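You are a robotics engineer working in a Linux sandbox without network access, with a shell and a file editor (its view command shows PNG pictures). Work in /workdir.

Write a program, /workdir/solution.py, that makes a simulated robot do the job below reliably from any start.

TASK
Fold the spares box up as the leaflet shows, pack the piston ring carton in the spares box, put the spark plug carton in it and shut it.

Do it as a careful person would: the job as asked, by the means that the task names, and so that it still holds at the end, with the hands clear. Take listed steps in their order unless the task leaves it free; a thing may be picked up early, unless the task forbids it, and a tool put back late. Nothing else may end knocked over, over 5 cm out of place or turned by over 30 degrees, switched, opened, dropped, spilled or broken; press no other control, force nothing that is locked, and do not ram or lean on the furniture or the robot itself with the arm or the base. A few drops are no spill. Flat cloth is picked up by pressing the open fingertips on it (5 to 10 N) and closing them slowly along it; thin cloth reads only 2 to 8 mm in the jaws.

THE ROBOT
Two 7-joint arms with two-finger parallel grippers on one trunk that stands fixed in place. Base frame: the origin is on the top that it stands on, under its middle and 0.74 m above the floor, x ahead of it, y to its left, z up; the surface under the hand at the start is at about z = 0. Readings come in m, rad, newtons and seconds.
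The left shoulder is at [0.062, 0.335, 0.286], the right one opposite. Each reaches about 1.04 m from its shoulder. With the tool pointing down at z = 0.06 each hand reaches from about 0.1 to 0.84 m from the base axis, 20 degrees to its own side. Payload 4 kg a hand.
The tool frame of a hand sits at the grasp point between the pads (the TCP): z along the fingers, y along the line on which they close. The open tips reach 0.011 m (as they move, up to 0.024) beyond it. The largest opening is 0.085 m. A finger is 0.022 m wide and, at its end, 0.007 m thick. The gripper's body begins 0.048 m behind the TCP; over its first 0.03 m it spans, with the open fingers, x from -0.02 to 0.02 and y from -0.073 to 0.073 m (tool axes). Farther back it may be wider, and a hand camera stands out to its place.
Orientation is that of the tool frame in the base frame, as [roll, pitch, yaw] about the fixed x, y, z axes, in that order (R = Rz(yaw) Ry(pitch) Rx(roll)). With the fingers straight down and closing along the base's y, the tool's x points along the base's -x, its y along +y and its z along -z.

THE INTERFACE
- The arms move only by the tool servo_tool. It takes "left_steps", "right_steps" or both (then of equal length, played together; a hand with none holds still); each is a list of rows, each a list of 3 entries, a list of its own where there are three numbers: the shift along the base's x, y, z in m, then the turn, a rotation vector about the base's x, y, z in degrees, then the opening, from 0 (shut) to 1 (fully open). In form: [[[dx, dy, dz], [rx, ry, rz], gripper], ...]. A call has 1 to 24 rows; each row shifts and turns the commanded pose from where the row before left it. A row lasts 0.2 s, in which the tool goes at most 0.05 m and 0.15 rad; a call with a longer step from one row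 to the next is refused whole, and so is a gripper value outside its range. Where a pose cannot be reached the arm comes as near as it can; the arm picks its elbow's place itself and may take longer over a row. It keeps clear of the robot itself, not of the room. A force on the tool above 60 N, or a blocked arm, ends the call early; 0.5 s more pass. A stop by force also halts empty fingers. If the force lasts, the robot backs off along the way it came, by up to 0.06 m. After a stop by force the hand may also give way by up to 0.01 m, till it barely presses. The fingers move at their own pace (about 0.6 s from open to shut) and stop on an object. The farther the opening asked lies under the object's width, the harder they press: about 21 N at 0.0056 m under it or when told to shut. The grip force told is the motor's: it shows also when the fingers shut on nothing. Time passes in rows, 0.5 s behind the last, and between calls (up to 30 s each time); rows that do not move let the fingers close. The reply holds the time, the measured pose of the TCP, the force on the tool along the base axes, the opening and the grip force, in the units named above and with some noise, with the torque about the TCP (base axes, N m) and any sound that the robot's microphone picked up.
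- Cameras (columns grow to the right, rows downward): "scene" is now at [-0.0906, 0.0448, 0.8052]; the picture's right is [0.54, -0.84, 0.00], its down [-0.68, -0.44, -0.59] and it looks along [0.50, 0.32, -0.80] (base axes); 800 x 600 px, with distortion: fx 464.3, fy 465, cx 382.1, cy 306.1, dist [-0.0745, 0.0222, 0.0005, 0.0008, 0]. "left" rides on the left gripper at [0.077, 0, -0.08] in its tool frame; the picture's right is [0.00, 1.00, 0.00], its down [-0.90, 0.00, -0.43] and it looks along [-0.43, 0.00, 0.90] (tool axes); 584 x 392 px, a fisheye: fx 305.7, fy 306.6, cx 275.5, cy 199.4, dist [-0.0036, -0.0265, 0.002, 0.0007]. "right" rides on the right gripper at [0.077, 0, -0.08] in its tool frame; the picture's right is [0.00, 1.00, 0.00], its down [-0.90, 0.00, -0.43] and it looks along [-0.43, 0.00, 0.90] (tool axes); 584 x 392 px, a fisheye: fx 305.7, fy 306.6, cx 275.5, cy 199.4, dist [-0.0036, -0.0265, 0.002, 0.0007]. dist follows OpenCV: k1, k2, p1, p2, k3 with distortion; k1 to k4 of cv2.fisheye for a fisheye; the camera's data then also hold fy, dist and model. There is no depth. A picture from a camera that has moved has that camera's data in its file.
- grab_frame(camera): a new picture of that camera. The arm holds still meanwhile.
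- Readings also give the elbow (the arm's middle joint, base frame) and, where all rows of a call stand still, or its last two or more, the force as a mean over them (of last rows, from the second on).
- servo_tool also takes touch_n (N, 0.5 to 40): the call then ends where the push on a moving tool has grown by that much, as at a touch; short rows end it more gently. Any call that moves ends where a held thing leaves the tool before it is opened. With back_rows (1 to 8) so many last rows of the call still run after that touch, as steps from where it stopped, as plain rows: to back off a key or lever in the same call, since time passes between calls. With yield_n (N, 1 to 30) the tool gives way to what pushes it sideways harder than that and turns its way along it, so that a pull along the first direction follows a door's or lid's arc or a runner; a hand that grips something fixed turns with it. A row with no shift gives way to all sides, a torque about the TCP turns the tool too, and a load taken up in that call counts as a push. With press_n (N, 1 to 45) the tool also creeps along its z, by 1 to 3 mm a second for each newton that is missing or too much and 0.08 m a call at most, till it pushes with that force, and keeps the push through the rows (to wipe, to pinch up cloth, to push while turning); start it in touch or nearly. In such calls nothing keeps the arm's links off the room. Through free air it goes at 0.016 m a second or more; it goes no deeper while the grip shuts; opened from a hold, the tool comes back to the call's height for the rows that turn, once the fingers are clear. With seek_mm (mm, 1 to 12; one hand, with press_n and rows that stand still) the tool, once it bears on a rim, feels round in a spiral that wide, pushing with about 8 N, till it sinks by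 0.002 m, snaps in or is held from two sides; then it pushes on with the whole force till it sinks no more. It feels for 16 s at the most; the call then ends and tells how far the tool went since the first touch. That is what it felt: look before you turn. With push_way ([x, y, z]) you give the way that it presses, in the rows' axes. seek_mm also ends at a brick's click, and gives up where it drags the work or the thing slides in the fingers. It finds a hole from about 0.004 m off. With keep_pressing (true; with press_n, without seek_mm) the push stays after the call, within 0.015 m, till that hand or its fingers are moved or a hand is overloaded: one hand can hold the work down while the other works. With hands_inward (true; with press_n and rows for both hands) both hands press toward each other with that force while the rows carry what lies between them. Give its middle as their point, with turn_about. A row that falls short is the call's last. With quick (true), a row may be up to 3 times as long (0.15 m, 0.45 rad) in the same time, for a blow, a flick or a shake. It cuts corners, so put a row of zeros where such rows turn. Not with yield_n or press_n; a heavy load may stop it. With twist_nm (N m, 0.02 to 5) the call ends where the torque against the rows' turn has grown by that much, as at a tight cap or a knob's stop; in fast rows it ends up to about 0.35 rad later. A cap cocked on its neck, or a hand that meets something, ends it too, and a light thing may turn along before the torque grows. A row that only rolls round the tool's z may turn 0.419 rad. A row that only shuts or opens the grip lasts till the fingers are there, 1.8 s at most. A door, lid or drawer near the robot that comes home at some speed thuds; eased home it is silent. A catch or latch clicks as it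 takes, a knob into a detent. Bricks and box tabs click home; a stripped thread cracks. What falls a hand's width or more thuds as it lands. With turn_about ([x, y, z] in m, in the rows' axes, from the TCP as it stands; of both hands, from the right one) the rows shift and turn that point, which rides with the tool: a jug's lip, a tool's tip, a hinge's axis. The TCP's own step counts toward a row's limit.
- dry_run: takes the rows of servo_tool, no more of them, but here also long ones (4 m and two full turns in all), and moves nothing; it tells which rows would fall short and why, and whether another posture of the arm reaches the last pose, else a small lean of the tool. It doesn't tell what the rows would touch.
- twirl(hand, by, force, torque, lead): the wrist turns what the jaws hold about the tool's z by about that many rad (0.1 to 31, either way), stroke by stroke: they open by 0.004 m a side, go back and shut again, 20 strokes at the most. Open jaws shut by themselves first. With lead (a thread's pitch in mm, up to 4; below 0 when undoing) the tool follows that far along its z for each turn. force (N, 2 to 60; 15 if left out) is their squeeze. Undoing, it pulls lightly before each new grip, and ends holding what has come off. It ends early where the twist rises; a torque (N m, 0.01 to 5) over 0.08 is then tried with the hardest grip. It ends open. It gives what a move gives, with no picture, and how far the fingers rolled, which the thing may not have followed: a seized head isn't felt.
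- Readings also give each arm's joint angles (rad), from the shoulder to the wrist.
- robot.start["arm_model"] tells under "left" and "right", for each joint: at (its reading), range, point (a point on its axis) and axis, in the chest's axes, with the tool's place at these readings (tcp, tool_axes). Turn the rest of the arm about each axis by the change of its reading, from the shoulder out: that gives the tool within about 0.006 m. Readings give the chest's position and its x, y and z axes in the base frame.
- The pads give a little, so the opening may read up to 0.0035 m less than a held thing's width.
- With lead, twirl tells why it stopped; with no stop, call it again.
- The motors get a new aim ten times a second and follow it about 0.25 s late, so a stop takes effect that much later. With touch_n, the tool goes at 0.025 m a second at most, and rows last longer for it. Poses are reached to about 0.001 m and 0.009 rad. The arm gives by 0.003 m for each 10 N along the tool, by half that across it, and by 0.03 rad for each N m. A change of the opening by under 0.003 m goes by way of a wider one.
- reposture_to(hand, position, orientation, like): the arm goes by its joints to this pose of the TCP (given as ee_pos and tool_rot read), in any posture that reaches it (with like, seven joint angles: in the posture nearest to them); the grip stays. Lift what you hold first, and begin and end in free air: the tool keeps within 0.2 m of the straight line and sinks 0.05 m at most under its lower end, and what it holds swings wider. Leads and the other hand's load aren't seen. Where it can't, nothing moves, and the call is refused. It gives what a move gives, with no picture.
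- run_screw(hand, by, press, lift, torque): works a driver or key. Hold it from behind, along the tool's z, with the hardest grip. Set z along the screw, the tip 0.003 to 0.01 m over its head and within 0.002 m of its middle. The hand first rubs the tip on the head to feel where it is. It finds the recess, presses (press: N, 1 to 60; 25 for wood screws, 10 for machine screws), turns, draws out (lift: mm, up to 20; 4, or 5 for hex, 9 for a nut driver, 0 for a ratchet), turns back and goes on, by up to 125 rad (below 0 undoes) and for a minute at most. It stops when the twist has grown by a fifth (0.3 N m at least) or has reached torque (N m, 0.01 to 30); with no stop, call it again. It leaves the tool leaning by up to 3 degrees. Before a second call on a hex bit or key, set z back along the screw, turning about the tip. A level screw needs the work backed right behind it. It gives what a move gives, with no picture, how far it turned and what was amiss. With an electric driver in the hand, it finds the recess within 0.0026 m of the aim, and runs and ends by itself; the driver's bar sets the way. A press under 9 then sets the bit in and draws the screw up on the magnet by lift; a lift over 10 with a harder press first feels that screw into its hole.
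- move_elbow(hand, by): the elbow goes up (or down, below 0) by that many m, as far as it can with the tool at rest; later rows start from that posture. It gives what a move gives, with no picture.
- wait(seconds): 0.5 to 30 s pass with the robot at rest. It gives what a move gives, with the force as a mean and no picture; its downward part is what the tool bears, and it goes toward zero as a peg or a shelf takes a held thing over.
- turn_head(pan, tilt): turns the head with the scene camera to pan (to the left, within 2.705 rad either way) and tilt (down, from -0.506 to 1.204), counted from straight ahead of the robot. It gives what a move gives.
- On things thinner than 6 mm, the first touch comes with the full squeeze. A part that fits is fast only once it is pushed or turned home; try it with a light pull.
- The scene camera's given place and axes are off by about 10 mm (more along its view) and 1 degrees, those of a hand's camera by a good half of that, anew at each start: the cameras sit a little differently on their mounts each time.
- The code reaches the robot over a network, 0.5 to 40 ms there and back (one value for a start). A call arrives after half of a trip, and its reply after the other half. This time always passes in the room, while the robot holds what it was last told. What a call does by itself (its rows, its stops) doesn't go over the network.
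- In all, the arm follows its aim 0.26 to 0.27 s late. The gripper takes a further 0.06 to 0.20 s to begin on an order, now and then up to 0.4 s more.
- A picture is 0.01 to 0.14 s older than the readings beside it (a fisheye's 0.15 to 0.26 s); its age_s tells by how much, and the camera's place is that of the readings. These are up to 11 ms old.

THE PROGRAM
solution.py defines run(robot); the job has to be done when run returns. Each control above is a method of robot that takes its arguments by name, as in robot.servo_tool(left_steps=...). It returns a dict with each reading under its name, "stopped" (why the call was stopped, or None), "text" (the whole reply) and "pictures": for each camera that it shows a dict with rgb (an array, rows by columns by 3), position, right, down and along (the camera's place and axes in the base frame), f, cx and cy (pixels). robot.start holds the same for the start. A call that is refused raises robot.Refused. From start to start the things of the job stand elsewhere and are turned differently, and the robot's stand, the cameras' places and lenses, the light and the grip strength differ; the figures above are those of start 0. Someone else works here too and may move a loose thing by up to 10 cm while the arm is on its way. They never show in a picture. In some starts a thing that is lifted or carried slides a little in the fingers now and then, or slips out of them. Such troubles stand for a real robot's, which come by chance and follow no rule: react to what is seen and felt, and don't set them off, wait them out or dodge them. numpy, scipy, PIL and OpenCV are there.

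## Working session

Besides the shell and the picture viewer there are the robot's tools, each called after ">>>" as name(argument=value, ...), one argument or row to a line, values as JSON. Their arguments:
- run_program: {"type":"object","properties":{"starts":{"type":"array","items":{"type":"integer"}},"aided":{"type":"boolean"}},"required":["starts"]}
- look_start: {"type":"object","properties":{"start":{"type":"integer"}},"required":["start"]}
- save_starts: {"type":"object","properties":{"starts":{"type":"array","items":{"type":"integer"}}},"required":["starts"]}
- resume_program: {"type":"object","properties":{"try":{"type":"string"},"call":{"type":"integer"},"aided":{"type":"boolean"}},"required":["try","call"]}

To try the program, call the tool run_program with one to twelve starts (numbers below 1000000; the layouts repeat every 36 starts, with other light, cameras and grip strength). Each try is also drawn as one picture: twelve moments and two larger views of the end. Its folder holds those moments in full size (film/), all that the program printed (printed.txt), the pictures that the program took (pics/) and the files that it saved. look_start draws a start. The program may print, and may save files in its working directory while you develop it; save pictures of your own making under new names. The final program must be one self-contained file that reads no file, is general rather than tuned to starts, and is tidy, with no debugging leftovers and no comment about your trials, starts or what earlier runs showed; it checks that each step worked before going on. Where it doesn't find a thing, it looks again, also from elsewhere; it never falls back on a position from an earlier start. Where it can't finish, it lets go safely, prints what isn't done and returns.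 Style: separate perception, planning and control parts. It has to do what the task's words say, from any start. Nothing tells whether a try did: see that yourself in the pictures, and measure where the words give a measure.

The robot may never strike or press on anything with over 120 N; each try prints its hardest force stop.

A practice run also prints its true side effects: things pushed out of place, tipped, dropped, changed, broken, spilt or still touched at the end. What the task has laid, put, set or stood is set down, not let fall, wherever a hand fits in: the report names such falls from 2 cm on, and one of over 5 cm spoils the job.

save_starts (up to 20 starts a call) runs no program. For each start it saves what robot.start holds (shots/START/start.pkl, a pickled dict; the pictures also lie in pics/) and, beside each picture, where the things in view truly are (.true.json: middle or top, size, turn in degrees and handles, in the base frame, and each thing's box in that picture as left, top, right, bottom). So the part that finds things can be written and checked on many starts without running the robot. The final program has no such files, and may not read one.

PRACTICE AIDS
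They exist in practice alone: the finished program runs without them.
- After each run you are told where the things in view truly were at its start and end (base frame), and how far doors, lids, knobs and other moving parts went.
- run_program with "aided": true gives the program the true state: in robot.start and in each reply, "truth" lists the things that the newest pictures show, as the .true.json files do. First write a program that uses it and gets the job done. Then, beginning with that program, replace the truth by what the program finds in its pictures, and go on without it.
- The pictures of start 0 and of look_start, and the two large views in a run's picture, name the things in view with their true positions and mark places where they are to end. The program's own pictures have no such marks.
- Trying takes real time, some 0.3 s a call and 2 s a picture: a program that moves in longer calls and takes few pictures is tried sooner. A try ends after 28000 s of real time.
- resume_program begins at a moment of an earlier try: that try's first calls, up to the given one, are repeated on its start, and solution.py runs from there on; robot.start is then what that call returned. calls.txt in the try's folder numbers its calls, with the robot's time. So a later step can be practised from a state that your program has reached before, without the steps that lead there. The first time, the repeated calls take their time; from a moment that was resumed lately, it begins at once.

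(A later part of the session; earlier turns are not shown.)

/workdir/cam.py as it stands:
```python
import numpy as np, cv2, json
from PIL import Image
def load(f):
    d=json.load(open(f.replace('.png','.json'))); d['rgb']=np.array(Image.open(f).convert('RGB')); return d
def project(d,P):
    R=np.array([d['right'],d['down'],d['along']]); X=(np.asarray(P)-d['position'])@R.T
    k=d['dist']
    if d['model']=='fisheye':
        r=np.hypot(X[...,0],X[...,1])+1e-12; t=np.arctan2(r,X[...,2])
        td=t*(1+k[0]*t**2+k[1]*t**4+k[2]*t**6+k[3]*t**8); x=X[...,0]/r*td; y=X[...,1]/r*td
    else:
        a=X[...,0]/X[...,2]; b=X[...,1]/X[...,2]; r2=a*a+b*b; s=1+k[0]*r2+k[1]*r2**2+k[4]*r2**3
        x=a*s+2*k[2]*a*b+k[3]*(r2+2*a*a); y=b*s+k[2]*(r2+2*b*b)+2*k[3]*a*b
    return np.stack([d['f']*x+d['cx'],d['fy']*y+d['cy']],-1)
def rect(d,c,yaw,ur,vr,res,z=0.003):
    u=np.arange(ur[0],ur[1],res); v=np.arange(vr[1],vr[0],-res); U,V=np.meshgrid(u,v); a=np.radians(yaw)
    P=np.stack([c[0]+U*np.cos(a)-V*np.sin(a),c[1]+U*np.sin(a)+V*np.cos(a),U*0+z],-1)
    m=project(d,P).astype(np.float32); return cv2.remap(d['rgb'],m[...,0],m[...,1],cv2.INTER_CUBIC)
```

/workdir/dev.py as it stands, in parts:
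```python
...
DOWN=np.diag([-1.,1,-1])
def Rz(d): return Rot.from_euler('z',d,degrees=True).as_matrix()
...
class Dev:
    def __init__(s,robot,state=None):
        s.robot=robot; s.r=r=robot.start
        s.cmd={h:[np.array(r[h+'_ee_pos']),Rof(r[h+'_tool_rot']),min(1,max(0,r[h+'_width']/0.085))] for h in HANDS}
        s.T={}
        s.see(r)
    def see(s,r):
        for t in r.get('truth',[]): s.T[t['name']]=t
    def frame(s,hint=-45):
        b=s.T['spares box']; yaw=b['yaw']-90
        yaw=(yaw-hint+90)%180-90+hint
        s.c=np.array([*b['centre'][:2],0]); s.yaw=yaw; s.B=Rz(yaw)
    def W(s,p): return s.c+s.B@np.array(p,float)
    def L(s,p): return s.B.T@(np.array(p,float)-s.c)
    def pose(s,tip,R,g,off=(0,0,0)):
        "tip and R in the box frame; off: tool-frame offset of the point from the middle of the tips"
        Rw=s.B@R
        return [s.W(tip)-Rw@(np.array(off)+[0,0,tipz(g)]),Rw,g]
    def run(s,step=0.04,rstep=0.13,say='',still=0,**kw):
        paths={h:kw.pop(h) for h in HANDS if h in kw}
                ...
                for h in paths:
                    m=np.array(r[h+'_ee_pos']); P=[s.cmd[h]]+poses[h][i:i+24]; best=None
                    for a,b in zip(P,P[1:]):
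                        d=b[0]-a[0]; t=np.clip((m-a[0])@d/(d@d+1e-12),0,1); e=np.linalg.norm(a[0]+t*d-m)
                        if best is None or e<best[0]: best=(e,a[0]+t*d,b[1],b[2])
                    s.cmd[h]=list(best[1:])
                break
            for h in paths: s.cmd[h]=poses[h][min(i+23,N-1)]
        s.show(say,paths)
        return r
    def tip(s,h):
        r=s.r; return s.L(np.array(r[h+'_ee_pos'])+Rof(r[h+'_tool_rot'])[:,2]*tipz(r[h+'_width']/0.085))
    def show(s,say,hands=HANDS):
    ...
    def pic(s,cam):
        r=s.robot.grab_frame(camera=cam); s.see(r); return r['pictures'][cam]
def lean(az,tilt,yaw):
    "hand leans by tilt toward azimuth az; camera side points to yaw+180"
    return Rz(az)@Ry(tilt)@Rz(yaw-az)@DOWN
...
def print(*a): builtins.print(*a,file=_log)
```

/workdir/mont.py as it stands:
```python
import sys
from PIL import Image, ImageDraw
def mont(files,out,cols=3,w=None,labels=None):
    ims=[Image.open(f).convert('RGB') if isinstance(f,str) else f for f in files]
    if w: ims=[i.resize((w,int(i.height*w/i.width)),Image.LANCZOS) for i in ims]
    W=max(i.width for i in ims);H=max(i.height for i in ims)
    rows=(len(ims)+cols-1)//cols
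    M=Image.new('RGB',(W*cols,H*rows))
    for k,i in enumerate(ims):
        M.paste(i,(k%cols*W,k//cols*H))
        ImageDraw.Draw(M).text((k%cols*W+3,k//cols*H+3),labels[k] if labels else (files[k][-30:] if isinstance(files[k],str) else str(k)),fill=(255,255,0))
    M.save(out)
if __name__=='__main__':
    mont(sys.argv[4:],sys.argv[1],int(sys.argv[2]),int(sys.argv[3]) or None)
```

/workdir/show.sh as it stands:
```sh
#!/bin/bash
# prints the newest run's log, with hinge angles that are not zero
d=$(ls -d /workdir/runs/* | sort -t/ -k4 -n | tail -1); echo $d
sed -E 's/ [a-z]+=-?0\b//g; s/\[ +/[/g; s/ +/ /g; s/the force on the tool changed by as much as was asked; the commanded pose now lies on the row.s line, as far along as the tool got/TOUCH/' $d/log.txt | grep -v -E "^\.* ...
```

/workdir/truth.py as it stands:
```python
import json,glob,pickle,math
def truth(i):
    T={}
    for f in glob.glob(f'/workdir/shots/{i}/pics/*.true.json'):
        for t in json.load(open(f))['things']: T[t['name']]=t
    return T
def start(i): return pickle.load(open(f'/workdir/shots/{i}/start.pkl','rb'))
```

>>> run_program(
  starts=[14],
  aided=true,
)

```text
start 14: the program ran to its end; ended at 118 s after 39 calls; force stops 0; side effects: spares box is still touched; picture: runs/009_start14/film.png
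truly, at the start (base frame, m): spares box middle [0.421, 0.282, 0.002], turned 48.0 degrees; piston ring carton middle [0.58, 0.014, 0.009], turned 60.0 degrees; spares box inside top [0.42, 0.283, 0.003], turned 48.0 degrees; spark plug carton middle [0.673, 0.068, 0.011], turned 50.0 degrees; spares box right back ear middle [0.424, 0.43, 0.002], turned to 0.0 degrees (shut 90.0, open 0.0); spares box right side middle [0.496, 0.365, 0.002], turned to -0.0 degrees (shut 90.0, open 0.0); spares box back wall middle [0.349, 0.347, 0.002], turned to -0.0 degrees (shut 90.0, open 0.0); spares box right lid wing middle [0.346, 0.486, 0.002], turned to 0.0 degrees (shut 90.0, open 0.0); spares box right front ear middle [0.569, 0.3, 0.002], turned to -0.0 degrees (shut 90.0, open 0.0); bottle cap middle [0.587, -0.615, 0.194], turned 135.0 degrees; spares box lid middle [0.28, 0.408, 0.002], turned to 0.0 degrees (shut 90.0, open 0.0); spares box front wall middle [0.494, 0.217, 0.002], turned to -0.0 degrees (shut 90.0, open 0.0); spares box wall top middle [0.515, 0.197, 0.002], turned to -0.0 degrees (shut 90.0, open 0.0); spares box left back ear middle [0.274, 0.263, 0.002], turned to 0.0 degrees (shut 90.0, open 0.0); spares box left side middle [0.346, 0.198, 0.002], turned to -0.0 degrees (shut 90.0, open 0.0); spares box inner wall middle [0.536, 0.178, 0.002], turned to -0.0 degrees (shut 90.0, open 0.0)
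truly, at the end (base frame, m): spares box middle [0.423, 0.284, 0.002], turned 48.0 degrees; piston ring carton middle [0.58, 0.014, 0.009], turned 60.0 degrees; spares box inside top [0.421, 0.286, 0.003], turned 48.0 degrees; spark plug carton middle [0.673, 0.068, 0.011], turned 50.0 degrees; spares box right side middle [0.484, 0.353, 0.027], turned to 78.3 degrees (shut 90.0, open 0.0); spares box back wall middle [0.35, 0.349, 0.002], turned to 0.1 degrees (shut 90.0, open 0.0); spares box front wall middle [0.495, 0.219, 0.002], turned to 0.0 degrees (shut 90.0, open 0.0); spares box right front ear middle [0.558, 0.289, 0.026], turned to -5.0 degrees (shut 90.0, open 0.0); spares box right back ear middle [0.414, 0.419, 0.026], turned to -4.9 degrees (shut 90.0, open 0.0); spares box left side middle [0.348, 0.201, 0.002], turned to 0.1 degrees (shut 90.0, open 0.0); spares box wall top middle [0.517, 0.2, 0.002], turned to -0.0 degrees (shut 90.0, open 0.0); spares box left back ear middle [0.276, 0.266, 0.002], turned to 0.1 degrees (shut 90.0, open 0.0); spares box left front ear middle [0.42, 0.136, 0.002], turned to -0.0 degrees (shut 90.0, open 0.0); spares box inner wall middle [0.538, 0.181, 0.002], turned to -0.0 degrees (shut 90.0, open 0.0); spares box lid middle [0.282, 0.411, 0.002], turned to -0.1 degrees (shut 90.0, open 0.0); spares box right lid wing middle [0.347, 0.488, 0.002], turned to -0.0 degrees (shut 90.0, open 0.0)
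truly, parts that move: spares box right back ear turns from 90 (shut) to 0 (open) degrees: 0 at the start, -18.1 to 0 on the way, -4.9 at the end; spares box right side turns from 90 (shut) to 0 (open) degrees: -0 at the start, -0 to 143.2 on the way, 78.3 at the end; spares box back wall turns from 90 (shut) to 0 (open) degrees: -0 at the start, -0 to 0.1 on the way, 0.1 at the end; spares box right lid wing turns from 90 (shut) to 0 (open) degrees: 0 at the start, 0 to 0 on the way, -0 at the end; spares box right front ear turns from 90 (shut) to 0 (open) degrees: -0 at the start, -18.2 to -0 on the way, -5 at the end; spares box lid turns from 90 (shut) to 0 (open) degrees: 0 at the start, -0.1 to 0 on the way, -0.1 at the end; spares box front wall turns from 90 (shut) to 0 (open) degrees: -0 at the start, -0 to -0 on the way, 0 at the end; spares box wall top turns from 90 (shut) to 0 (open) degrees: -0 at the start, -0 to -0 on the way, -0 at the end
```

```bash
cd /workdir; ./show.sh | cut -c1-270
```

```text
/workdir/runs/009_start14
up t=3.2 l:tip[-0.4 159.5 199.4] e[-0.3 -0.4 -0.6] F[-0.1 0.4 -0.1] w0 r:tip[299.7 -99.2 300.5] e[-0.3 0.9 0.5] F[0.2 -0.4 -0.1] w0 box[0. 0. 2.] y0 t0 | 
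over t=6.5 r:tip[-0.7 1.3 21.5] e[-0.7 1.2 1.5] F[-0.5 0.4 1.8] w0 box[0. 0. 2.] y0 t0 | 
press t=8.7 r:tip[-0.2 2.5 7.9] e[-0.1 2.3 17.8] F[2.1 -11.5 24. ] w0 box[1. 1. 2.] y0 t0 | 
 t=11.3 l:tip[-0.9 150.7 9.3] e[-0.8 0.8 -0.7] F[-0.1 0.2 -0.3] w0 box[0. 1. 2.] y0 t0 | 
down t=13.0 l:tip[-0.8 150.8 0.1] e[-0.7 0.9 -0.4] F[0.3 0.2 0.7] w0 box[0. 1. 2.] y0 t0 | 
in t=15.6 l:tip[0.2 143.2 1.9] e[0.1 7.7 1.4] F[1.3 11. -0.1] w0 box[0. 1. 2.] y0 t0 | rs=2 
arc5 t=17.6 l:tip[0.2 142.8 6.4] e[0.2 7.8 1.9] F[1.6 11.5 -0.5] w0 box[0. 1. 2.] y0 t0 | rs=7 
arc10 t=19.5 l:tip[0.2 142. 10.3] e[0.1 7.7 1.8] F[1.7 11.7 -0.9] w0 box[0. 1. 2.] y0 t0 | rs=12 
arc15 t=21.5 l:tip[0.1 141.2 13.9] e[0. 8. 1.4] F[1.6 12.1 -0.1] w0 box[0. 1. 2.] y0 t0 | rs=16 
arc20 t=23.4 l:tip[-0. 139.7 18.1] e[-0.1 7.7 1.8] F[0. 12.5 1. ] w0 box[0. 1. 2.] y0 t0 | rs=21 
arc25 t=25.4 l:tip[-0. 138. 22.1] e[-0.1 7.7 2.1] F[1.1 11.2 1.4] w0 box[0. 1. 2.] y0 t0 | rs=26 
arc30 t=27.4 l:tip[-0. 135.5 26.4] e[-0.1 7.2 2.8] F[1.2 10.5 2.1] w0 box[0. 1. 2.] y0 t0 | rs=32 
arc40 t=29.3 l:tip[0.2 130.7 33.5] e[0.1 7. 3.3] F[-0.2 9.7 3.7] w0 box[0. 1. 2.] y0 t0 | rs=41 
arc50 t=31.3 l:tip[0.1 124.9 39. ] e[0.1 6.7 3.1] F[-0.9 9. 5.4] w0 box[0. 1. 2.] y0 t0 | rs=50 
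arc60 t=33.2 l:tip[0. 117.6 44.1] e[-0. 5.7 3.5] F[-0.2 7.7 6.6] w0 box[0. 1. 2.] y0 t0 | rs=60 
off t=36.3 l:tip[-0.2 157.1 1.6] e[-0.2 0.1 -0.4] F[0.2 0.2 0. ] w0 box[0. 1. 2.] y0 t0 | rs=28 
under t=37.8 l:tip[-0.2 145. 2.9] e[-0.2 2.9 0.9] F[-1.7 3.8 1.4] w0 box[0. 1. 2.] y0 t0 | rs=31 
arc45 t=40.2 l:tip[0.4 125.5 28.8] e[0.5 1.2 -0.3] F[-0.5 3.2 -0.2] w0 box[0. 1. 2.] y0 t0 | rs=59 
back t=41.8 l:tip[-0.1 137.1 12.5] e[-0.1 2.6 1.7] F[-0.6 4.1 1.6] w0 box[0. 1. 2.] y0 t0 | rs=45 
arc60 t=44.5 l:tip[0.4 116.3 34.7] e[0.4 0.7 -0.9] F[-0.2 2.3 -0.9] w0 box[0. 1. 2.] y0 t0 | rs=70 
back t=46.3 l:tip[0.5 136. 11.3] e[0.5 1.5 0.5] F[0.4 2.6 0.6] w0 box[0. 1. 2.] y0 t0 | rs=46 
arc75 t=49.5 l:tip[0.4 106.2 39.7] e[0.5 0.6 0. ] F[0.1 2.6 -0.3] w0 box[0. 1. 2.] y0 t0 | rs=81 
back t=51.4 l:tip[0.1 135.1 10. ] e[0. 0.7 -0.8] F[-0.3 1.2 -0. ] w0 box[0. 1. 2.] y0 t0 | rs=48 
arc90 t=55.0 l:tip[0.4 95.2 40.4] e[0.5 0.5 -0.7] F[0.6 2.6 -0.7] w0 box[0. 1. 2.] y0 t0 | rs=93 
back t=57.1 l:tip[0.5 134.7 10.3] e[0.6 0.1 -0.5] F[-0.2 0.7 -0.1] w0 box[0. 1. 2.] y0 t0 | rs=50 
arc105 t=61.1 l:tip[-0.1 84.5 39. ] e[-0.1 0.8 -1. ] F[-0.6 2.8 -0.6] w0 box[-1. 2. 2.] y0 t0 | rs=106 
back t=63.5 l:tip[1.2 135. 10.3] e[1.2 0.5 -0.5] F[-0.3 0.2 -0.4] w0 box[-1. 2. 2.] y0 t0 | rs=54 
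arc120 t=67.8 l:tip[0.4 73.9 35.4] e[0.4 0.4 -0.8] F[0.2 3. -0.1] w0 box[-1. 2. 2.] y0 t0 | rs=120 
back t=70.4 l:tip[0.9 134.6 10.3] e[1. -0.1 -0.5] F[-0.1 0.4 -0.5] w0 box[-1. 2. 2.] y0 t0 | rs=63 
arc135 t=75.1 l:tip[0.4 65.7 29.5] e[0.5 1.1 -0.3] F[-0.3 3.2 1.2] w0 box[-1. 2. 2.] y0 t0 | rs=134 
back t=77.9 l:tip[1.3 134.5 9.2] e[1.3 -0.2 -1.6] F[-0.1 -0. -0.5] w0 box[-1. 2. 2.] y0 t0 | rs=71 
arc150 t=83.1 l:tip[0.5 61.1 24.5] e[0.4 3.4 3.2] F[-2.7 5.9 10.2] w0 box[-1. 2. 2.] y0 t0 | rbe=-18 rfe=-18 rs=143 
back t=86.0 l:tip[0.8 134.4 9.7] e[0.8 -0.3 -1.1] F[0.2 0.2 0. ] w0 box[-1. 2. 2.] y0 t0 | rbe=-5 rfe=-5 rs=78 
wait t=96.6 box[0. 3. 2.] y0 t0 | rbe=-5 rfe=-5 rs=78 
wait t=107.1 box[0. 3. 2.] y0 t0 | rbe=-5 rfe=-5 rs=78 
wait t=117.6 box[0. 3. 2.] y0 t0 | rbe=-5 rfe=-5 rs=78 
```

```bash
cd /workdir
python3 - <<'E'
from cam import *
from truth import *
from mont import mont
ims=[]
for i in(0,14,3,30):
    d=load(f'shots/{i}/pics/000_scene.png'); T=truth(i)
    res=0.0015; ur=(-0.5,0.9); vr=(-0.25,0.85)
    im=rect(d,[0,0],-45,ur,vr,res,0)
    def px(p):
        a=np.radians(-45); u=p[0]*np.cos(a)+p[1]*np.sin(a); v=-p[0]*np.sin(a)+p[1]*np.cos(a)
        return int((u-ur[0])/res),int((vr[1]-v)/res)
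    for u in np.arange(-0.4,0.9,0.1): x=int((u-ur[0])/res); cv2.line(im,(x,0),(x,800),(0,0,255),1); cv2.putText(im,'%.1f'%u,(x+2,30),0,0.4,(255,255,255),1)
    for v in np.arange(-0.2,0.85,0.1): y=int((vr[1]-v)/res); cv2.line(im,(0,y),(1000,y),(0,0,255),1); cv2.putText(im,'%.1f'%v,(2,y-2),0,0.4,(255,255,255),1)
    cv2.circle(im,px((0.06,0.33)),int(0.046/res),(255,0,0),2); cv2.circle(im,px((0.06,0.33)),int(0.25/res),(255,0,0),1)
    cv2.circle(im,px((0.06,-0.33)),int(0.73/res),(0,255,0),1);cv2.circle(im,px((0.06,-0.33)),int(0.88/res),(0,255,0),1)
    ims.append(Image.fromarray(im))
mont(ims,'v/a.png',2)
E
```

```text
(no output)
```

View /workdir/v/a.png

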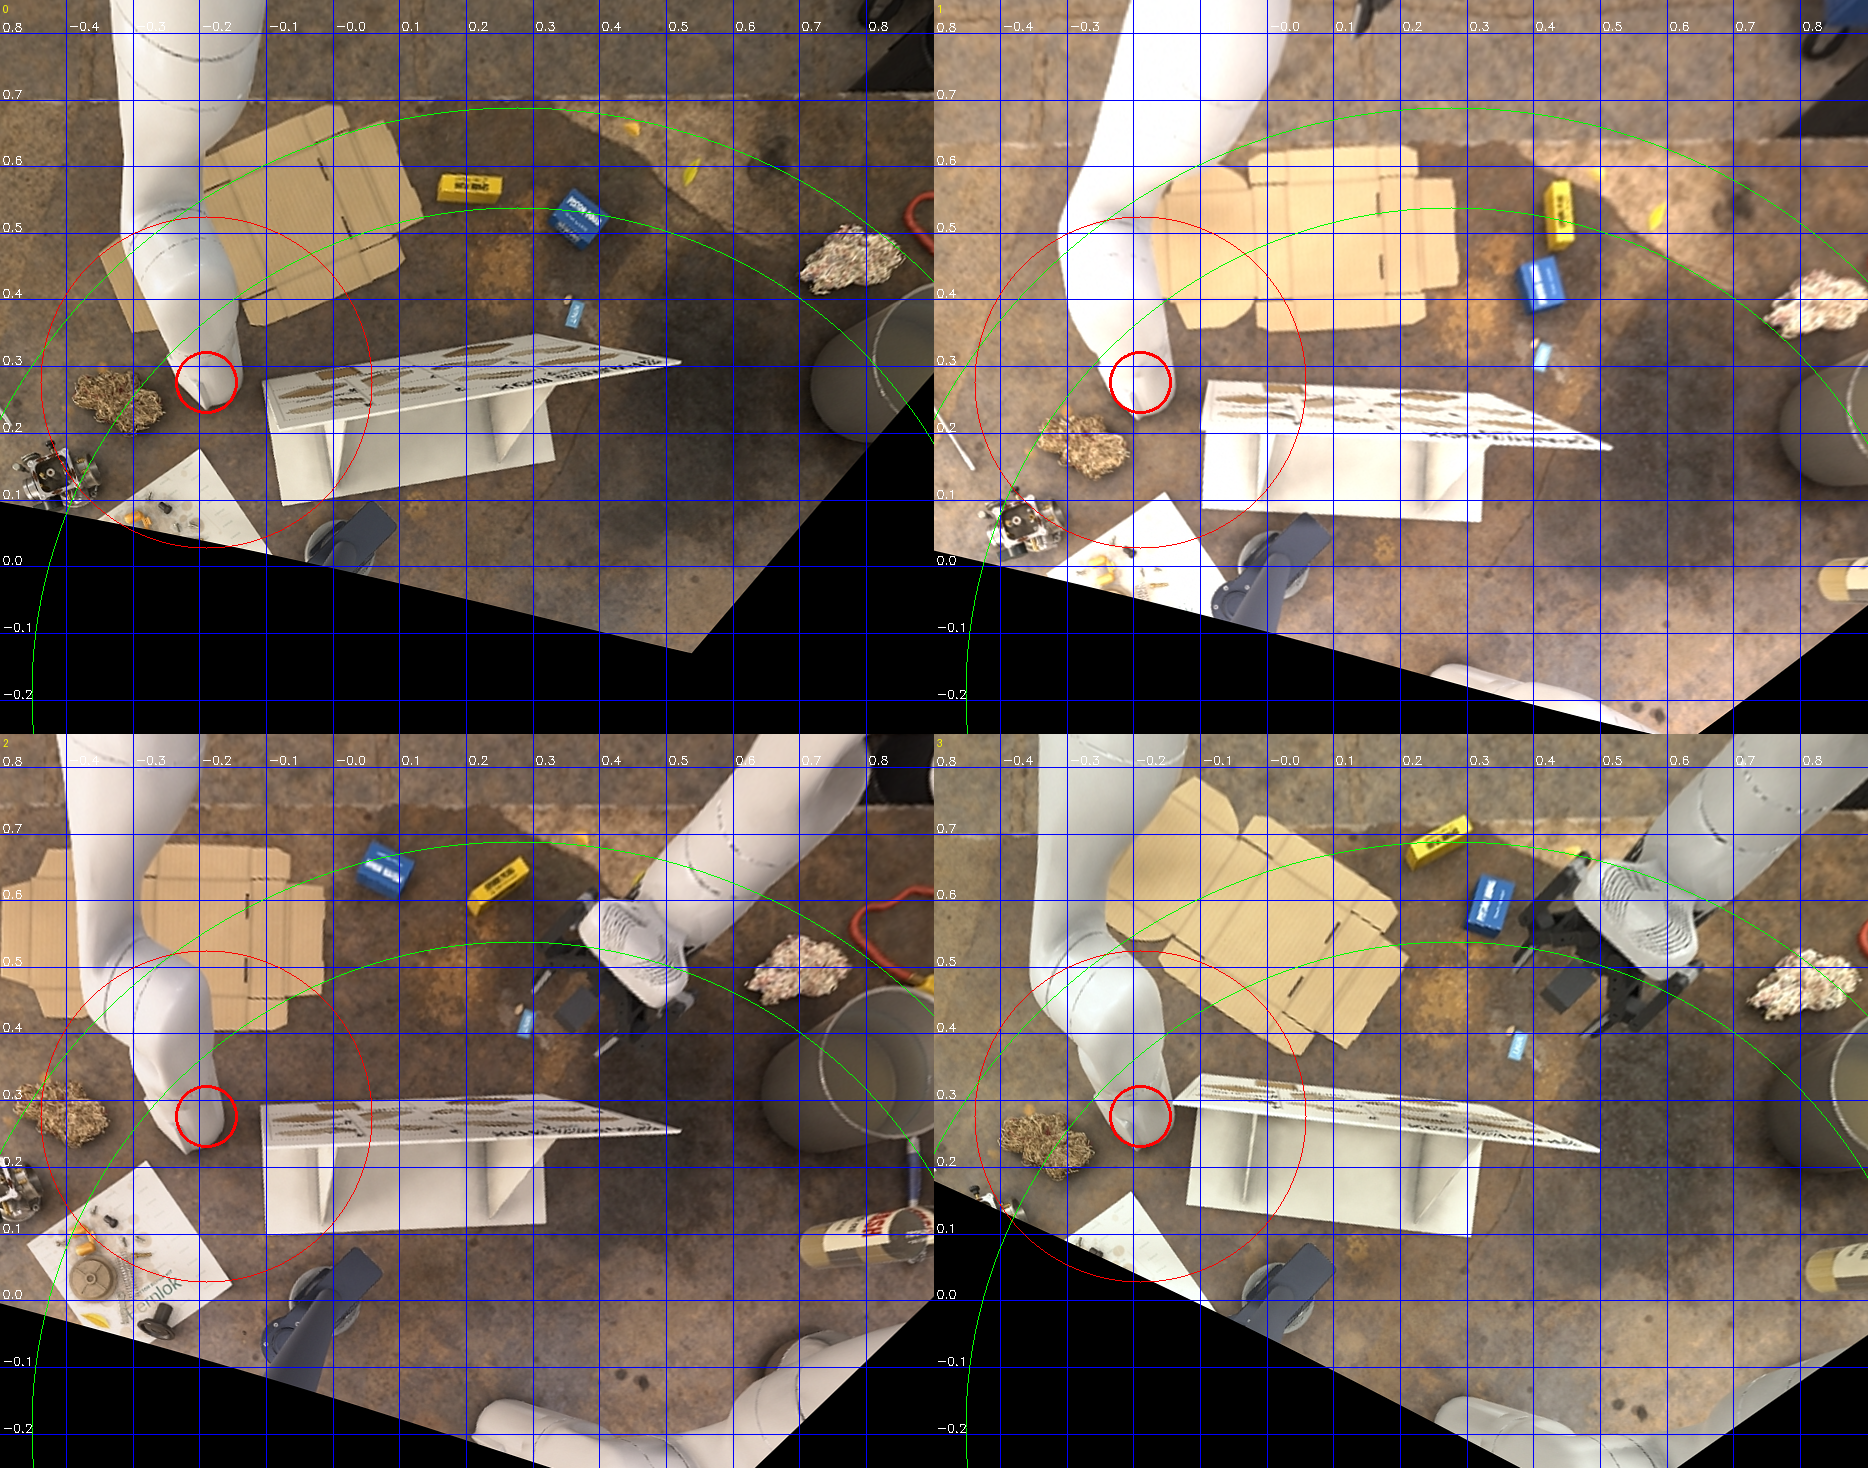

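```bash
cd /workdir
python3 - <<'E'
s=open('/workdir/dev.py').read()
s=s.replace("""        s.T={}
        s.see(r)
""","""        s.T={}; s.n=0
        if r['time_s']>0:
            import glob
            for f in sorted(glob.glob('/workdir/runs/*/state.pkl'),reverse=True):
                S=pickle.load(open(f,'rb')); k=(r['time_s'],tuple(np.round(r['left_ee_pos'],3)))
                if k in S: s.__dict__.update(S[k]); print('resumed from',f); break
            else: print('no state')
        s.S={}
        s.see(r)
    def save(s):
        import copy
        s.S[(s.r['time_s'],tuple(np.round(s.r['left_ee_pos'],3)))]=copy.deepcopy({k:v for k,v in s.__dict__.items() if k not in('robot','r','S')})
        pickle.dump(s.S,open('state.pkl','wb'))
""")
s=s.replace("        s.show(say,paths)\n","        s.save()\n        if say or r['stopped'] or 'short' in r['text']: s.show(say,paths)\n")
s=s.replace("def frame(s,hint=-45):\n","""def frame(s,hint=-45):
        s.frame0(hint)
        P={'right side':(0,.0864),'left side':(0,-.0864),'front wall':(.0715,0),'back wall':(-.0716,0)}
        A=[(0,0)];Bq=[s.c[:2]]
        T={t['name']:t for t in s.r['truth']}
        for n,p in P.items():
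            if 'spares box '+n in T: A.append(p);Bq.append(T['spares box '+n]['pivot'][:2])
        A=np.array(A,float);Bq=np.array(Bq)
        s.c[:2]=Bq.mean(0)-s.B[:2,:2]@A.mean(0)
    def frame0(s,hint):
""")
open('/workdir/dev.py','w').write(s)
E
cat > st.py <<'E'
from dev import *
A=np.array
def unit(a): a=np.radians(a); return A([np.cos(a),np.sin(a),0])
UP=A([0,0,1.])
def hand(cam,az=0,tilt=0):
    "camera side toward azimuth cam; hand leans toward az"
    return lean(az,tilt,cam+180)
def corners(R,h=0.0):
    return A([R@[x,y,-z] for x in(-0.011,0.011) for y in(-0.007,0.007) for z in(0,h)])
def low(R): return corners(R)[:,2].min()
def turn(d,h,R,p=None,g=0):
    "poses that turn to R (box frame) avoiding the wrist's dead zone"
    sh=A([0.062,0.335 if h=='left' else -0.335,0]); p0,R0,_=d.cmd[h]; p1=p0 if p is None else p[0]; R1=d.B@R
    def split(R,p):
        z=R[:,2]; ax=np.cross([0,0,-1],z); n=np.linalg.norm(ax); t=ax/(n+1e-12)*np.arctan2(n,-z[2])
        x=(Rot.from_rotvec(-t).as_matrix()@R)[:,0]; w=p-0.31*z-sh; az=np.degrees(np.arctan2(w[1],w[0]))
        return t,az+(np.degrees(np.arctan2(x[1],x[0]))-az+180)%360-180
    t0,y0=split(R0,p0); t1,y1=split(R1,p1)
    return [[p0+(p1-p0)*k,Rot.from_rotvec(t0+(t1-t0)*k).as_matrix()@Rz(y0+(y1-y0)*k+180)@DOWN,g] for k in np.linspace(0,1,5)[1:]]
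def fly(d,z=0.14,**kw):
    P={}
    for h,q in kw.items():
        p0,R0,g0=d.cmd[h]; up=[A([p0[0],p0[1],max(p0[2],z)]),R0,g0]; over=[A([q[0][0],q[0][1],max(q[0][2],z)]),q[1],q[2]]
        keep=d.cmd[h]; d.cmd[h]=up; P[h]=[up]+turn(d,h,d.B.T@q[1],over,q[2])+[q]; d.cmd[h]=keep
    d.run(**P)
def shift(d,h,dp,g=None,**kw):
    p,R,g0=d.cmd[h]; return d.run(**{h:[[p+d.B@A(dp),R,g0 if g is None else g]]},**kw)
def force(d,h): return d.B.T@A(d.r.get(h+'_mean force',d.r[h+'_force']))
def press(d,h,N,say='press'):
    "from just above the card"
    shift(d,h,[0,0,0.003-low(d.B.T@d.cmd[h][1])-d.tip(h)[2]-0.002],step=0.005,still=2)
    for k in range(4):
        F=force(d,h); e=A([0,0,N])-F
        if abs(e[2])<0.12*N and np.hypot(*F[:2])<0.12*N+0.5: break
        shift(d,h,-e*[1/3000,1/3000,1/2200],step=0.005,still=2)
    d.show(say,[h])
def above(d,p,R,z=0.015): return d.pose([p[0],p[1],z-low(R)],R,0)
def drag(d,U,V,yaw=-45,at=(-0.02,0)):
    R=hand(90); g=0.9
    fly(d,left=d.pose([*at,0.015],R,g))
    d.run(left=[d.pose([*at,0.0],R,g)],step=0.005,still=2,say='on')
    d.c=Rz(-45)@[U,V,0]; d.yaw=yaw; d.B=Rz(yaw)
    d.run(left=[d.pose([*at,0.0],R,g)],step=0.01,rstep=0.04,still=2,say='dragged')
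    shift(d,'left',[0,0,0.02],step=0.01,say='off'); d.frame()
def lift(d,h,hinge,az,L,R,top=55,N=12):
    "friction lift of the edge at hinge+L*unit(az)"
    o=unit(az); hinge=A([*hinge,0.0015]); C=corners(R); c=C[np.argmin(C@o+3*C[:,2])]; c=c.copy()
    lowc=C[C[:,2]<C[:,2].min()+0.001]; lowc=lowc[lowc@o<(lowc@o).min()+0.001]; c=lowc.mean(0)
    P=lambda p: d.pose(p-c,R,0)
    e=hinge+o*L; e[2]=0.0006
    d.run(**{h:[P(e+o*0.007+UP*0.006)]},step=0.02)
    d.run(**{h:[P(e+o*0.007)]},step=0.004,still=1)
    shift(d,h,[0,0,0.0006-(d.tip(h)+c)[2]],still=2,say='down')
    shift(d,h,-o*0.011,step=0.003,still=2,say='in')
    for k in range(3):
        F=force(d,h)@o
        if F>0.85*N: break
        shift(d,h,-o*min(0.005,(N-F)/1800)+UP*np.clip(0.0012-(d.tip(h)+c)[2],-0.002,0.002),step=0.003,still=2,say='more')
    now=d.tip(h)+c; pre=(now-(d.L(d.cmd[h][0]+d.cmd[h][1][:,2]*0.0239)+c))@o; h0=now-o*L; h0[2]=0.001
    def arc(a):
        a=np.radians(a); return P(h0+o*((L-pre)*np.cos(a)-0.003*np.sin(a))+UP*(L-pre/2)*np.sin(a))
    d.run(**{h:[arc(a) for a in np.arange(3,16,3)]},still=2,say='arc15')
    d.run(**{h:[arc(a) for a in np.arange(20,top+1,5)]},still=2,say='arc')
    a=np.radians(top)
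    d.run(**{h:[P(h0+(o*np.cos(a)+UP*np.sin(a))*(L+0.006)),P(h0+o*(L+0.008)+UP*L*0.6),P(h0+o*(L+0.008)+UP*0.004)]},step=0.02,say='off')
def push_pose(d,hinge,o,n,a,r,R,h=0.0):
    "tip against the back of a panel that has turned by a from direction o toward n"
    a=np.radians(a); e=o*np.cos(a)+n*np.sin(a); f=n*np.cos(a)-o*np.sin(a)
    C=corners(R,h); s=C@f; w=np.exp((s-s.max())/0.0015); c=w@C/w.sum(); c=c+f*(s.max()-c@f)
    return d.pose(A(hinge)+e*r-f*0.0015-c,R,0)
def sweep(d,h,hinge,az,r,Rf,a0,a1):
    o=unit(az); hinge=A([*hinge,0.0015])
    P=lambda a: push_pose(d,hinge,o,UP,a,r,Rf(a))
    d.run(**{h:[P(a) for a in np.linspace(a0,90,8)]},still=2,say='s90')
    d.run(**{h:[P(a) for a in np.linspace(90,a1,7)[1:]]},still=3,say='s%d'%a1)
    return P
def side(d,s):
    h,o=('left','right') if s>0 else('right','left')
    RH=hand(90*s,-90*s,33) if s>0 else hand(0,90,20)
    RL=hand(0) if s>0 else hand(0)
    fly(d,**{o:above(d,(0,-0.03*s),RH,0.03),h:d.pose([0,0.152*s,0.06],RL,0)})
    press(d,o,24)
    lift(d,h,(0,0.0865*s),90*s,0.051,RL)
    P=sweep(d,h,(0,0.0865*s),90*s,0.042,lambda a:hand(0,90*s,np.interp(a,[60,120],[0,12])),15,140)
    d.run(**{h:[P(a) for a in(120,100,80,60)]},say='back')
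def ear(d,h,s,f,sa,top,R):
    "s side sign, f front sign"
    sa=np.radians(sa); w=A([0,s*np.cos(sa),np.sin(sa)]); n=A([0,-s*np.sin(sa),np.cos(sa)]); o=A([f,0,0.])
    def P(a):
        hgt=np.interp(a,[0,90],[0.036,0.024])
        return push_pose(d,A([0.0683*f,0.0865*s,0.0015])+w*hgt,o,n,a,0.040,R)
    q=P(-15); fly(d,z=0.11,**{h:q})
    d.run(**{h:[P(a) for a in np.arange(0,91,15)]},still=2,say='e90')
    d.run(**{h:[P(a) for a in np.linspace(90,top,7)[1:]]},still=3,say='e%d'%top)
    d.run(**{h:[P(a) for a in np.linspace(top,60,6)[1:]]},say='back')
E
cat > solution.py <<'E'
import sys; sys.path.insert(0,'/workdir')
from st import *
def run(robot):
    d=Dev(robot); d.frame()
    drag(d,0.09,0.52)
    d.run(left=[d.pose([-0.05,0.16,0.15],hand(90),0)])
    d.run(right=[d.pose([0.35,-0.15,0.3],d.B.T@d.cmd['right'][1],0)])
    fly(d,right=d.pose([0.25,-0.05,0.2],hand(90,-90,20),0))
    side(d,1)
    fly(d,right=d.pose([0.15,-0.1,0.15],hand(45,-90,10),0),left=d.pose([-0.03,0.16,0.15],hand(0),0))
    side(d,-1)
    d.pic('left'); d.pic('scene')
E
```

```text
(no output)
```

>>> run_program(
  starts=[6],
  aided=true,
)

```text
start 6: the program ran to its end; ended at 99 s after 49 calls; force stops 0; side effects: spares box right side is still touched; picture: runs/010_start6/film.png
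truly, at the start (base frame, m): spares box middle [0.374, 0.335, 0.002], turned 32.0 degrees; piston ring carton middle [0.608, 0.21, 0.009], turned -104.0 degrees; spares box inside top [0.373, 0.337, 0.003], turned 32.0 degrees; spark plug carton middle [0.576, 0.074, 0.011], turned -136.0 degrees; bottle cap middle [0.587, -0.615, 0.194], turned 135.0 degrees; solvent bottle middle [0.587, -0.615, 0.099], turned 135.0 degrees; spares box right back ear middle [0.418, 0.477, 0.002], turned to 0.0 degrees (shut 90.0, open 0.0); spares box right lid wing middle [0.358, 0.552, 0.002], turned to 0.0 degrees (shut 90.0, open 0.0); spares box right side middle [0.469, 0.395, 0.002], turned to -0.0 degrees (shut 90.0, open 0.0); wash pan middle [0.75, -0.453, 0.051], turned 135.0 degrees; spares box lid middle [0.274, 0.496, 0.002], turned to -0.0 degrees (shut 90.0, open 0.0); spares box back wall middle [0.322, 0.418, 0.002], turned to -0.0 degrees (shut 90.0, open 0.0); spares box lid flap middle [0.227, 0.57, 0.002], turned to 0.0 degrees (shut 90.0, open 0.0); spares box right front ear middle [0.521, 0.312, 0.002], turned to -0.0 degrees (shut 90.0, open 0.0); spares box left lid wing middle [0.186, 0.445, 0.002], turned to 0.0 degrees (shut 90.0, open 0.0); spares box front wall middle [0.426, 0.253, 0.002], turned to -0.0 degrees (shut 90.0, open 0.0)
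truly, at the end (base frame, m): spares box middle [0.377, 0.324, 0.002], turned 33.0 degrees; piston ring carton middle [0.608, 0.21, 0.009], turned -104.0 degrees; spares box inside top [0.376, 0.325, 0.003], turned 33.0 degrees; spark plug carton middle [0.576, 0.074, 0.011], turned -136.0 degrees; spares box right side middle [0.471, 0.386, 0.001], turned to -0.2 degrees (shut 90.0, open 0.0); spares box right back ear middle [0.417, 0.467, 0.002], turned to 0.7 degrees (shut 90.0, open 0.0); spares box back wall middle [0.323, 0.405, 0.002], turned to 0.1 degrees (shut 90.0, open 0.0); spares box right front ear middle [0.524, 0.305, 0.002], turned to 0.1 degrees (shut 90.0, open 0.0); spares box right lid wing middle [0.355, 0.54, 0.002], turned to 0.0 degrees (shut 90.0, open 0.0); spares box front wall middle [0.431, 0.243, 0.002], turned to -0.0 degrees (shut 90.0, open 0.0); spares box lid middle [0.273, 0.482, 0.002], turned to -0.0 degrees (shut 90.0, open 0.0); spares box wall top middle [0.447, 0.219, 0.002], turned to 0.0 degrees (shut 90.0, open 0.0); spares box inner wall middle [0.462, 0.195, 0.002], turned to -0.0 degrees (shut 90.0, open 0.0); spares box left side middle [0.284, 0.262, 0.002], turned to 0.0 degrees (shut 90.0, open 0.0); spares box left back ear middle [0.23, 0.343, 0.002], turned to 0.1 degrees (shut 90.0, open 0.0); spares box lid flap middle [0.225, 0.555, 0.002], turned to -0.0 degrees (shut 90.0, open 0.0)
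truly, parts that move: spares box right back ear turns from 90 (shut) to 0 (open) degrees: 0 at the start, 0 to 0.7 on the way, 0.7 at the end; spares box right lid wing turns from 90 (shut) to 0 (open) degrees: 0 at the start, 0 to 0 on the way, 0 at the end; spares box right side turns from 90 (shut) to 0 (open) degrees: -0 at the start, -0.2 to 0.1 on the way, -0.2 at the end; spares box lid turns from 90 (shut) to 0 (open) degrees: -0 at the start, -0 to -0 on the way, -0 at the end; spares box back wall turns from 90 (shut) to 0 (open) degrees: -0 at the start, -0 to 0.1 on the way, 0.1 at the end; spares box lid flap turns from 90 (shut) to 0 (open) degrees: 0 at the start, 0 to 0 on the way, -0 at the end; spares box right front ear turns from 90 (shut) to 0 (open) degrees: -0 at the start, -0 to 0.1 on the way, 0.1 at the end; spares box left lid wing turns from 90 (shut) to 0 (open) degrees: 0 at the start, 0 to 0 on the way, 0 at the end
```

```bash
cd /workdir; ./show.sh | cut -c1-330
```

```text
/workdir/runs/010_start6
on t=7.0 l:tip[-20.8 0.6 3.1] e[-0.7 0.6 2.8] F[-0.8 -0.5 5. ] w77 box[0. -0. 2.] y0 t0 | 
dragged t=9.3 l:tip[-20.2 -0.3 2.8] e[-0.1 -0.3 2.7] F[-1. -1.2 3.4] w77 box[-50. -14. 2.] y-11 t0 | 
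off t=10.3 l:tip[-19.8 1.3 21.4] e[0.3 1.3 1.4] F[-0.2 -0.8 -0.6] w76 box[-50. -14. 2.] y-11 t0 | 
 t=17.6 r:tip[344.1 -145.3 292.8] e[94.1 -87.7 94.2] F[0.3 0.6 -0.7] w0 box[0. -0. 2.] y0 t0 | right hand out of reach, approached as far as the arm can: row 3 (row 3: joint 6, 7 at its end (1 is at the shoulder); short by 0.006 m and 0.105 rad)
 t=18.7 l:tip[-44. 161. 146.3] e[-44. 9. 86.3] F[-0.3 -0.6 -0.4] w0 r:tip[329.1 -145.2 286.3] e[329.2 -103.2 254.2] F[0.4 -0.4 0.3] w0 box[0. -0. 2.] y0 t0 | right hand out of reach, approached as far as the arm can: row 3 (row 3: joint 6, 7 at its end (1 is at the shoulder); short by 0.018 m and 0.017 rad)
press t=35.9 r:tip[329.6 -144.6 0.3] e[329.7 -100.5 266.4] F[0.4 -2.6 23.5] w0 box[0. -0. 2.] y0 t0 | 
down t=39.7 l:tip[-42.9 160. 1.2] e[-42.9 8.5 87.3] F[0.1 0.2 0. ] w0 box[0. -0. 2.] y0 t0 | 
in t=41.4 l:tip[-43.4 149. 1.4] e[-43.4 8.5 87.5] F[0.2 -0.2 -0. ] w0 box[0. -0. 2.] y0 t0 | 
more t=42.7 l:tip[-43.5 145.4 2.9] e[-43.5 9.8 89.2] F[0.2 1.5 2.8] w0 box[-1. -3. 2.] y0 t0 | 
more t=44.0 l:tip[-43.7 141.2 2.7] e[-43.7 10.5 90.7] F[-0.1 3.2 6.1] w0 box[-1. -7. 2.] y0 t0 | 
more t=45.4 l:tip[-43.9 138.1 2.9] e[-43.9 12.3 92.4] F[-0.1 4.1 8.2] w0 box[-0. -10. 2.] y-1 t0 | 
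arc15 t=47.7 l:tip[-88.3 131.6 100. ] e[-44.3 8.1 87.4] F[0.2 -0.1 -0. ] w0 box[-1. -10. 2.] y-1 t0 | 
arc t=50.2 l:tip[-87.6 114.3 125. ] e[-43.6 7.5 87.4] F[-0.3 0.1 -0.1] w0 box[-1. -10. 2.] y-1 t0 | 
off t=51.8 l:tip[-87.5 155.3 91. ] e[-43.5 9.2 86. ] F[-0.7 -0.4 -0.3] w0 box[-1. -10. 2.] y-1 t0 | 
s90 t=54.5 l:tip[-43.1 103.1 128.9] e[-43.1 8.2 86.2] F[0.4 -0. -0.3] w0 box[-1. -10. 2.] y-1 t0 | 
s140 t=56.8 l:tip[-43.5 70.2 116.2] e[-43.7 8.2 87.9] F[0. -0. -0.1] w0 box[-1. -10. 2.] y-1 t0 | 
back t=58.1 l:tip[-42.9 122.9 125.5] e[-43. 7.2 88.4] F[0.8 -0.1 -0.7] w0 box[-1. -10. 2.] y-1 t0 | 
 t=60.5 l:tip[-43.4 124.9 195. ] e[-13.5 -35.1 45. ] F[0.4 0.6 0.4] w0 r:tip[332.7 -148.7 301.7] e[182.8 -45.7 152.1] F[-0.3 1. -0.1] w0 box[-1. -10. 2.] y-1 t0 | right hand out of reach, approached as far as the arm can: row 9 (row 9: joint 6, 7 at its end (1 is at the shoulder); short by 0.03 m and 0.0 rad)
 t=61.4 l:tip[-40.3 108.4 190.8] e[-40.3 71.3 159.8] F[0.3 0.2 0.3] w0 r:tip[331.5 -150. 300.3] e[331.7 0.9 240.3] F[-0. 0.5 -0.2] w0 box[-1. -10. 2.] y-1 t0 | right hand out of reach, approached as far as the arm can: row 2 (row 2: joint 6, 7 at its end (1 is at the shoulder); short by 0.02 m and 0.105 rad)
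press t=74.2 l:tip[-39.5 108.4 2.5] e[-39. 73.9 172.2] F[-0.9 -1.4 23. ] w0 box[-1. -10. 2.] y-1 t0 | rbe=1 
down t=79.0 r:tip[334. -148.2 0.3] e[334.2 2.3 241.4] F[-0.4 2.1 2.7] w0 box[-1. -10. 2.] y-1 t0 | rbe=1 
in t=80.7 r:tip[332.6 -139. 0.3] e[332.8 0.5 241.4] F[-0.5 -1.9 4.5] w0 box[-1. -10. 2.] y-1 t0 | rbe=1 
more t=82.0 r:tip[332.5 -132.9 0.5] e[332.6 1.5 240.8] F[0.2 -0.1 0.5] w0 box[-1. -10. 2.] y-1 t0 | rbe=1 
more t=83.3 r:tip[331.9 -128.3 0.6] e[332.1 1.1 240.2] F[0.2 0.4 0.3] w0 box[-1. -10. 2.] y-1 t0 | rbe=1 
more t=84.7 r:tip[331.6 -123.7 2.3] e[331.8 0.6 241.3] F[0.1 -0.1 -0.4] w0 box[-1. -10. 2.] y-1 t0 | rbe=1 
arc15 t=88.6 r:tip[664. -120.3 256.2] e[332.5 1.5 241.8] F[0.1 -0.3 0.2] w0 box[-1. -10. 2.] y-1 t0 | rbe=1 
arc t=91.1 r:tip[663.3 -98. 285.3] e[331.8 1.4 241.8] F[0. 0.1 0.1] w0 box[-1. -10. 2.] y-1 t0 | rbe=1 
off t=92.6 r:tip[663.5 -129.7 245.2] e[332. 0.8 240.2] F[0.5 0.4 0.5] w0 box[-1. -10. 2.] y-1 t0 | rbe=1 
s90 t=95.6 r:tip[332.9 -126.3 265.2] e[333.1 -30. 222.6] F[-0.7 0.1 -0.1] w0 box[-1. -10. 2.] y-1 t0 | rbe=1 right hand out of reach, approached as far as the arm can: row 12 (row 12: joint 6, 7 at its end (1 is at the shoulder); short by 0.008 m and 0.0 rad)
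s140 t=97.9 r:tip[333.3 -93.1 252.2] e[333.4 -29.8 224.1] F[0.1 0.1 -0.3] w0 box[-1. -10. 2.] y-1 t0 | rbe=1 
back t=99.5 r:tip[334.9 -149. 260.1] e[335. -32. 223.] F[-0.5 0.3 0.9] w0 box[-1. -10. 2.] y-1 t0 | rbe=1 
```

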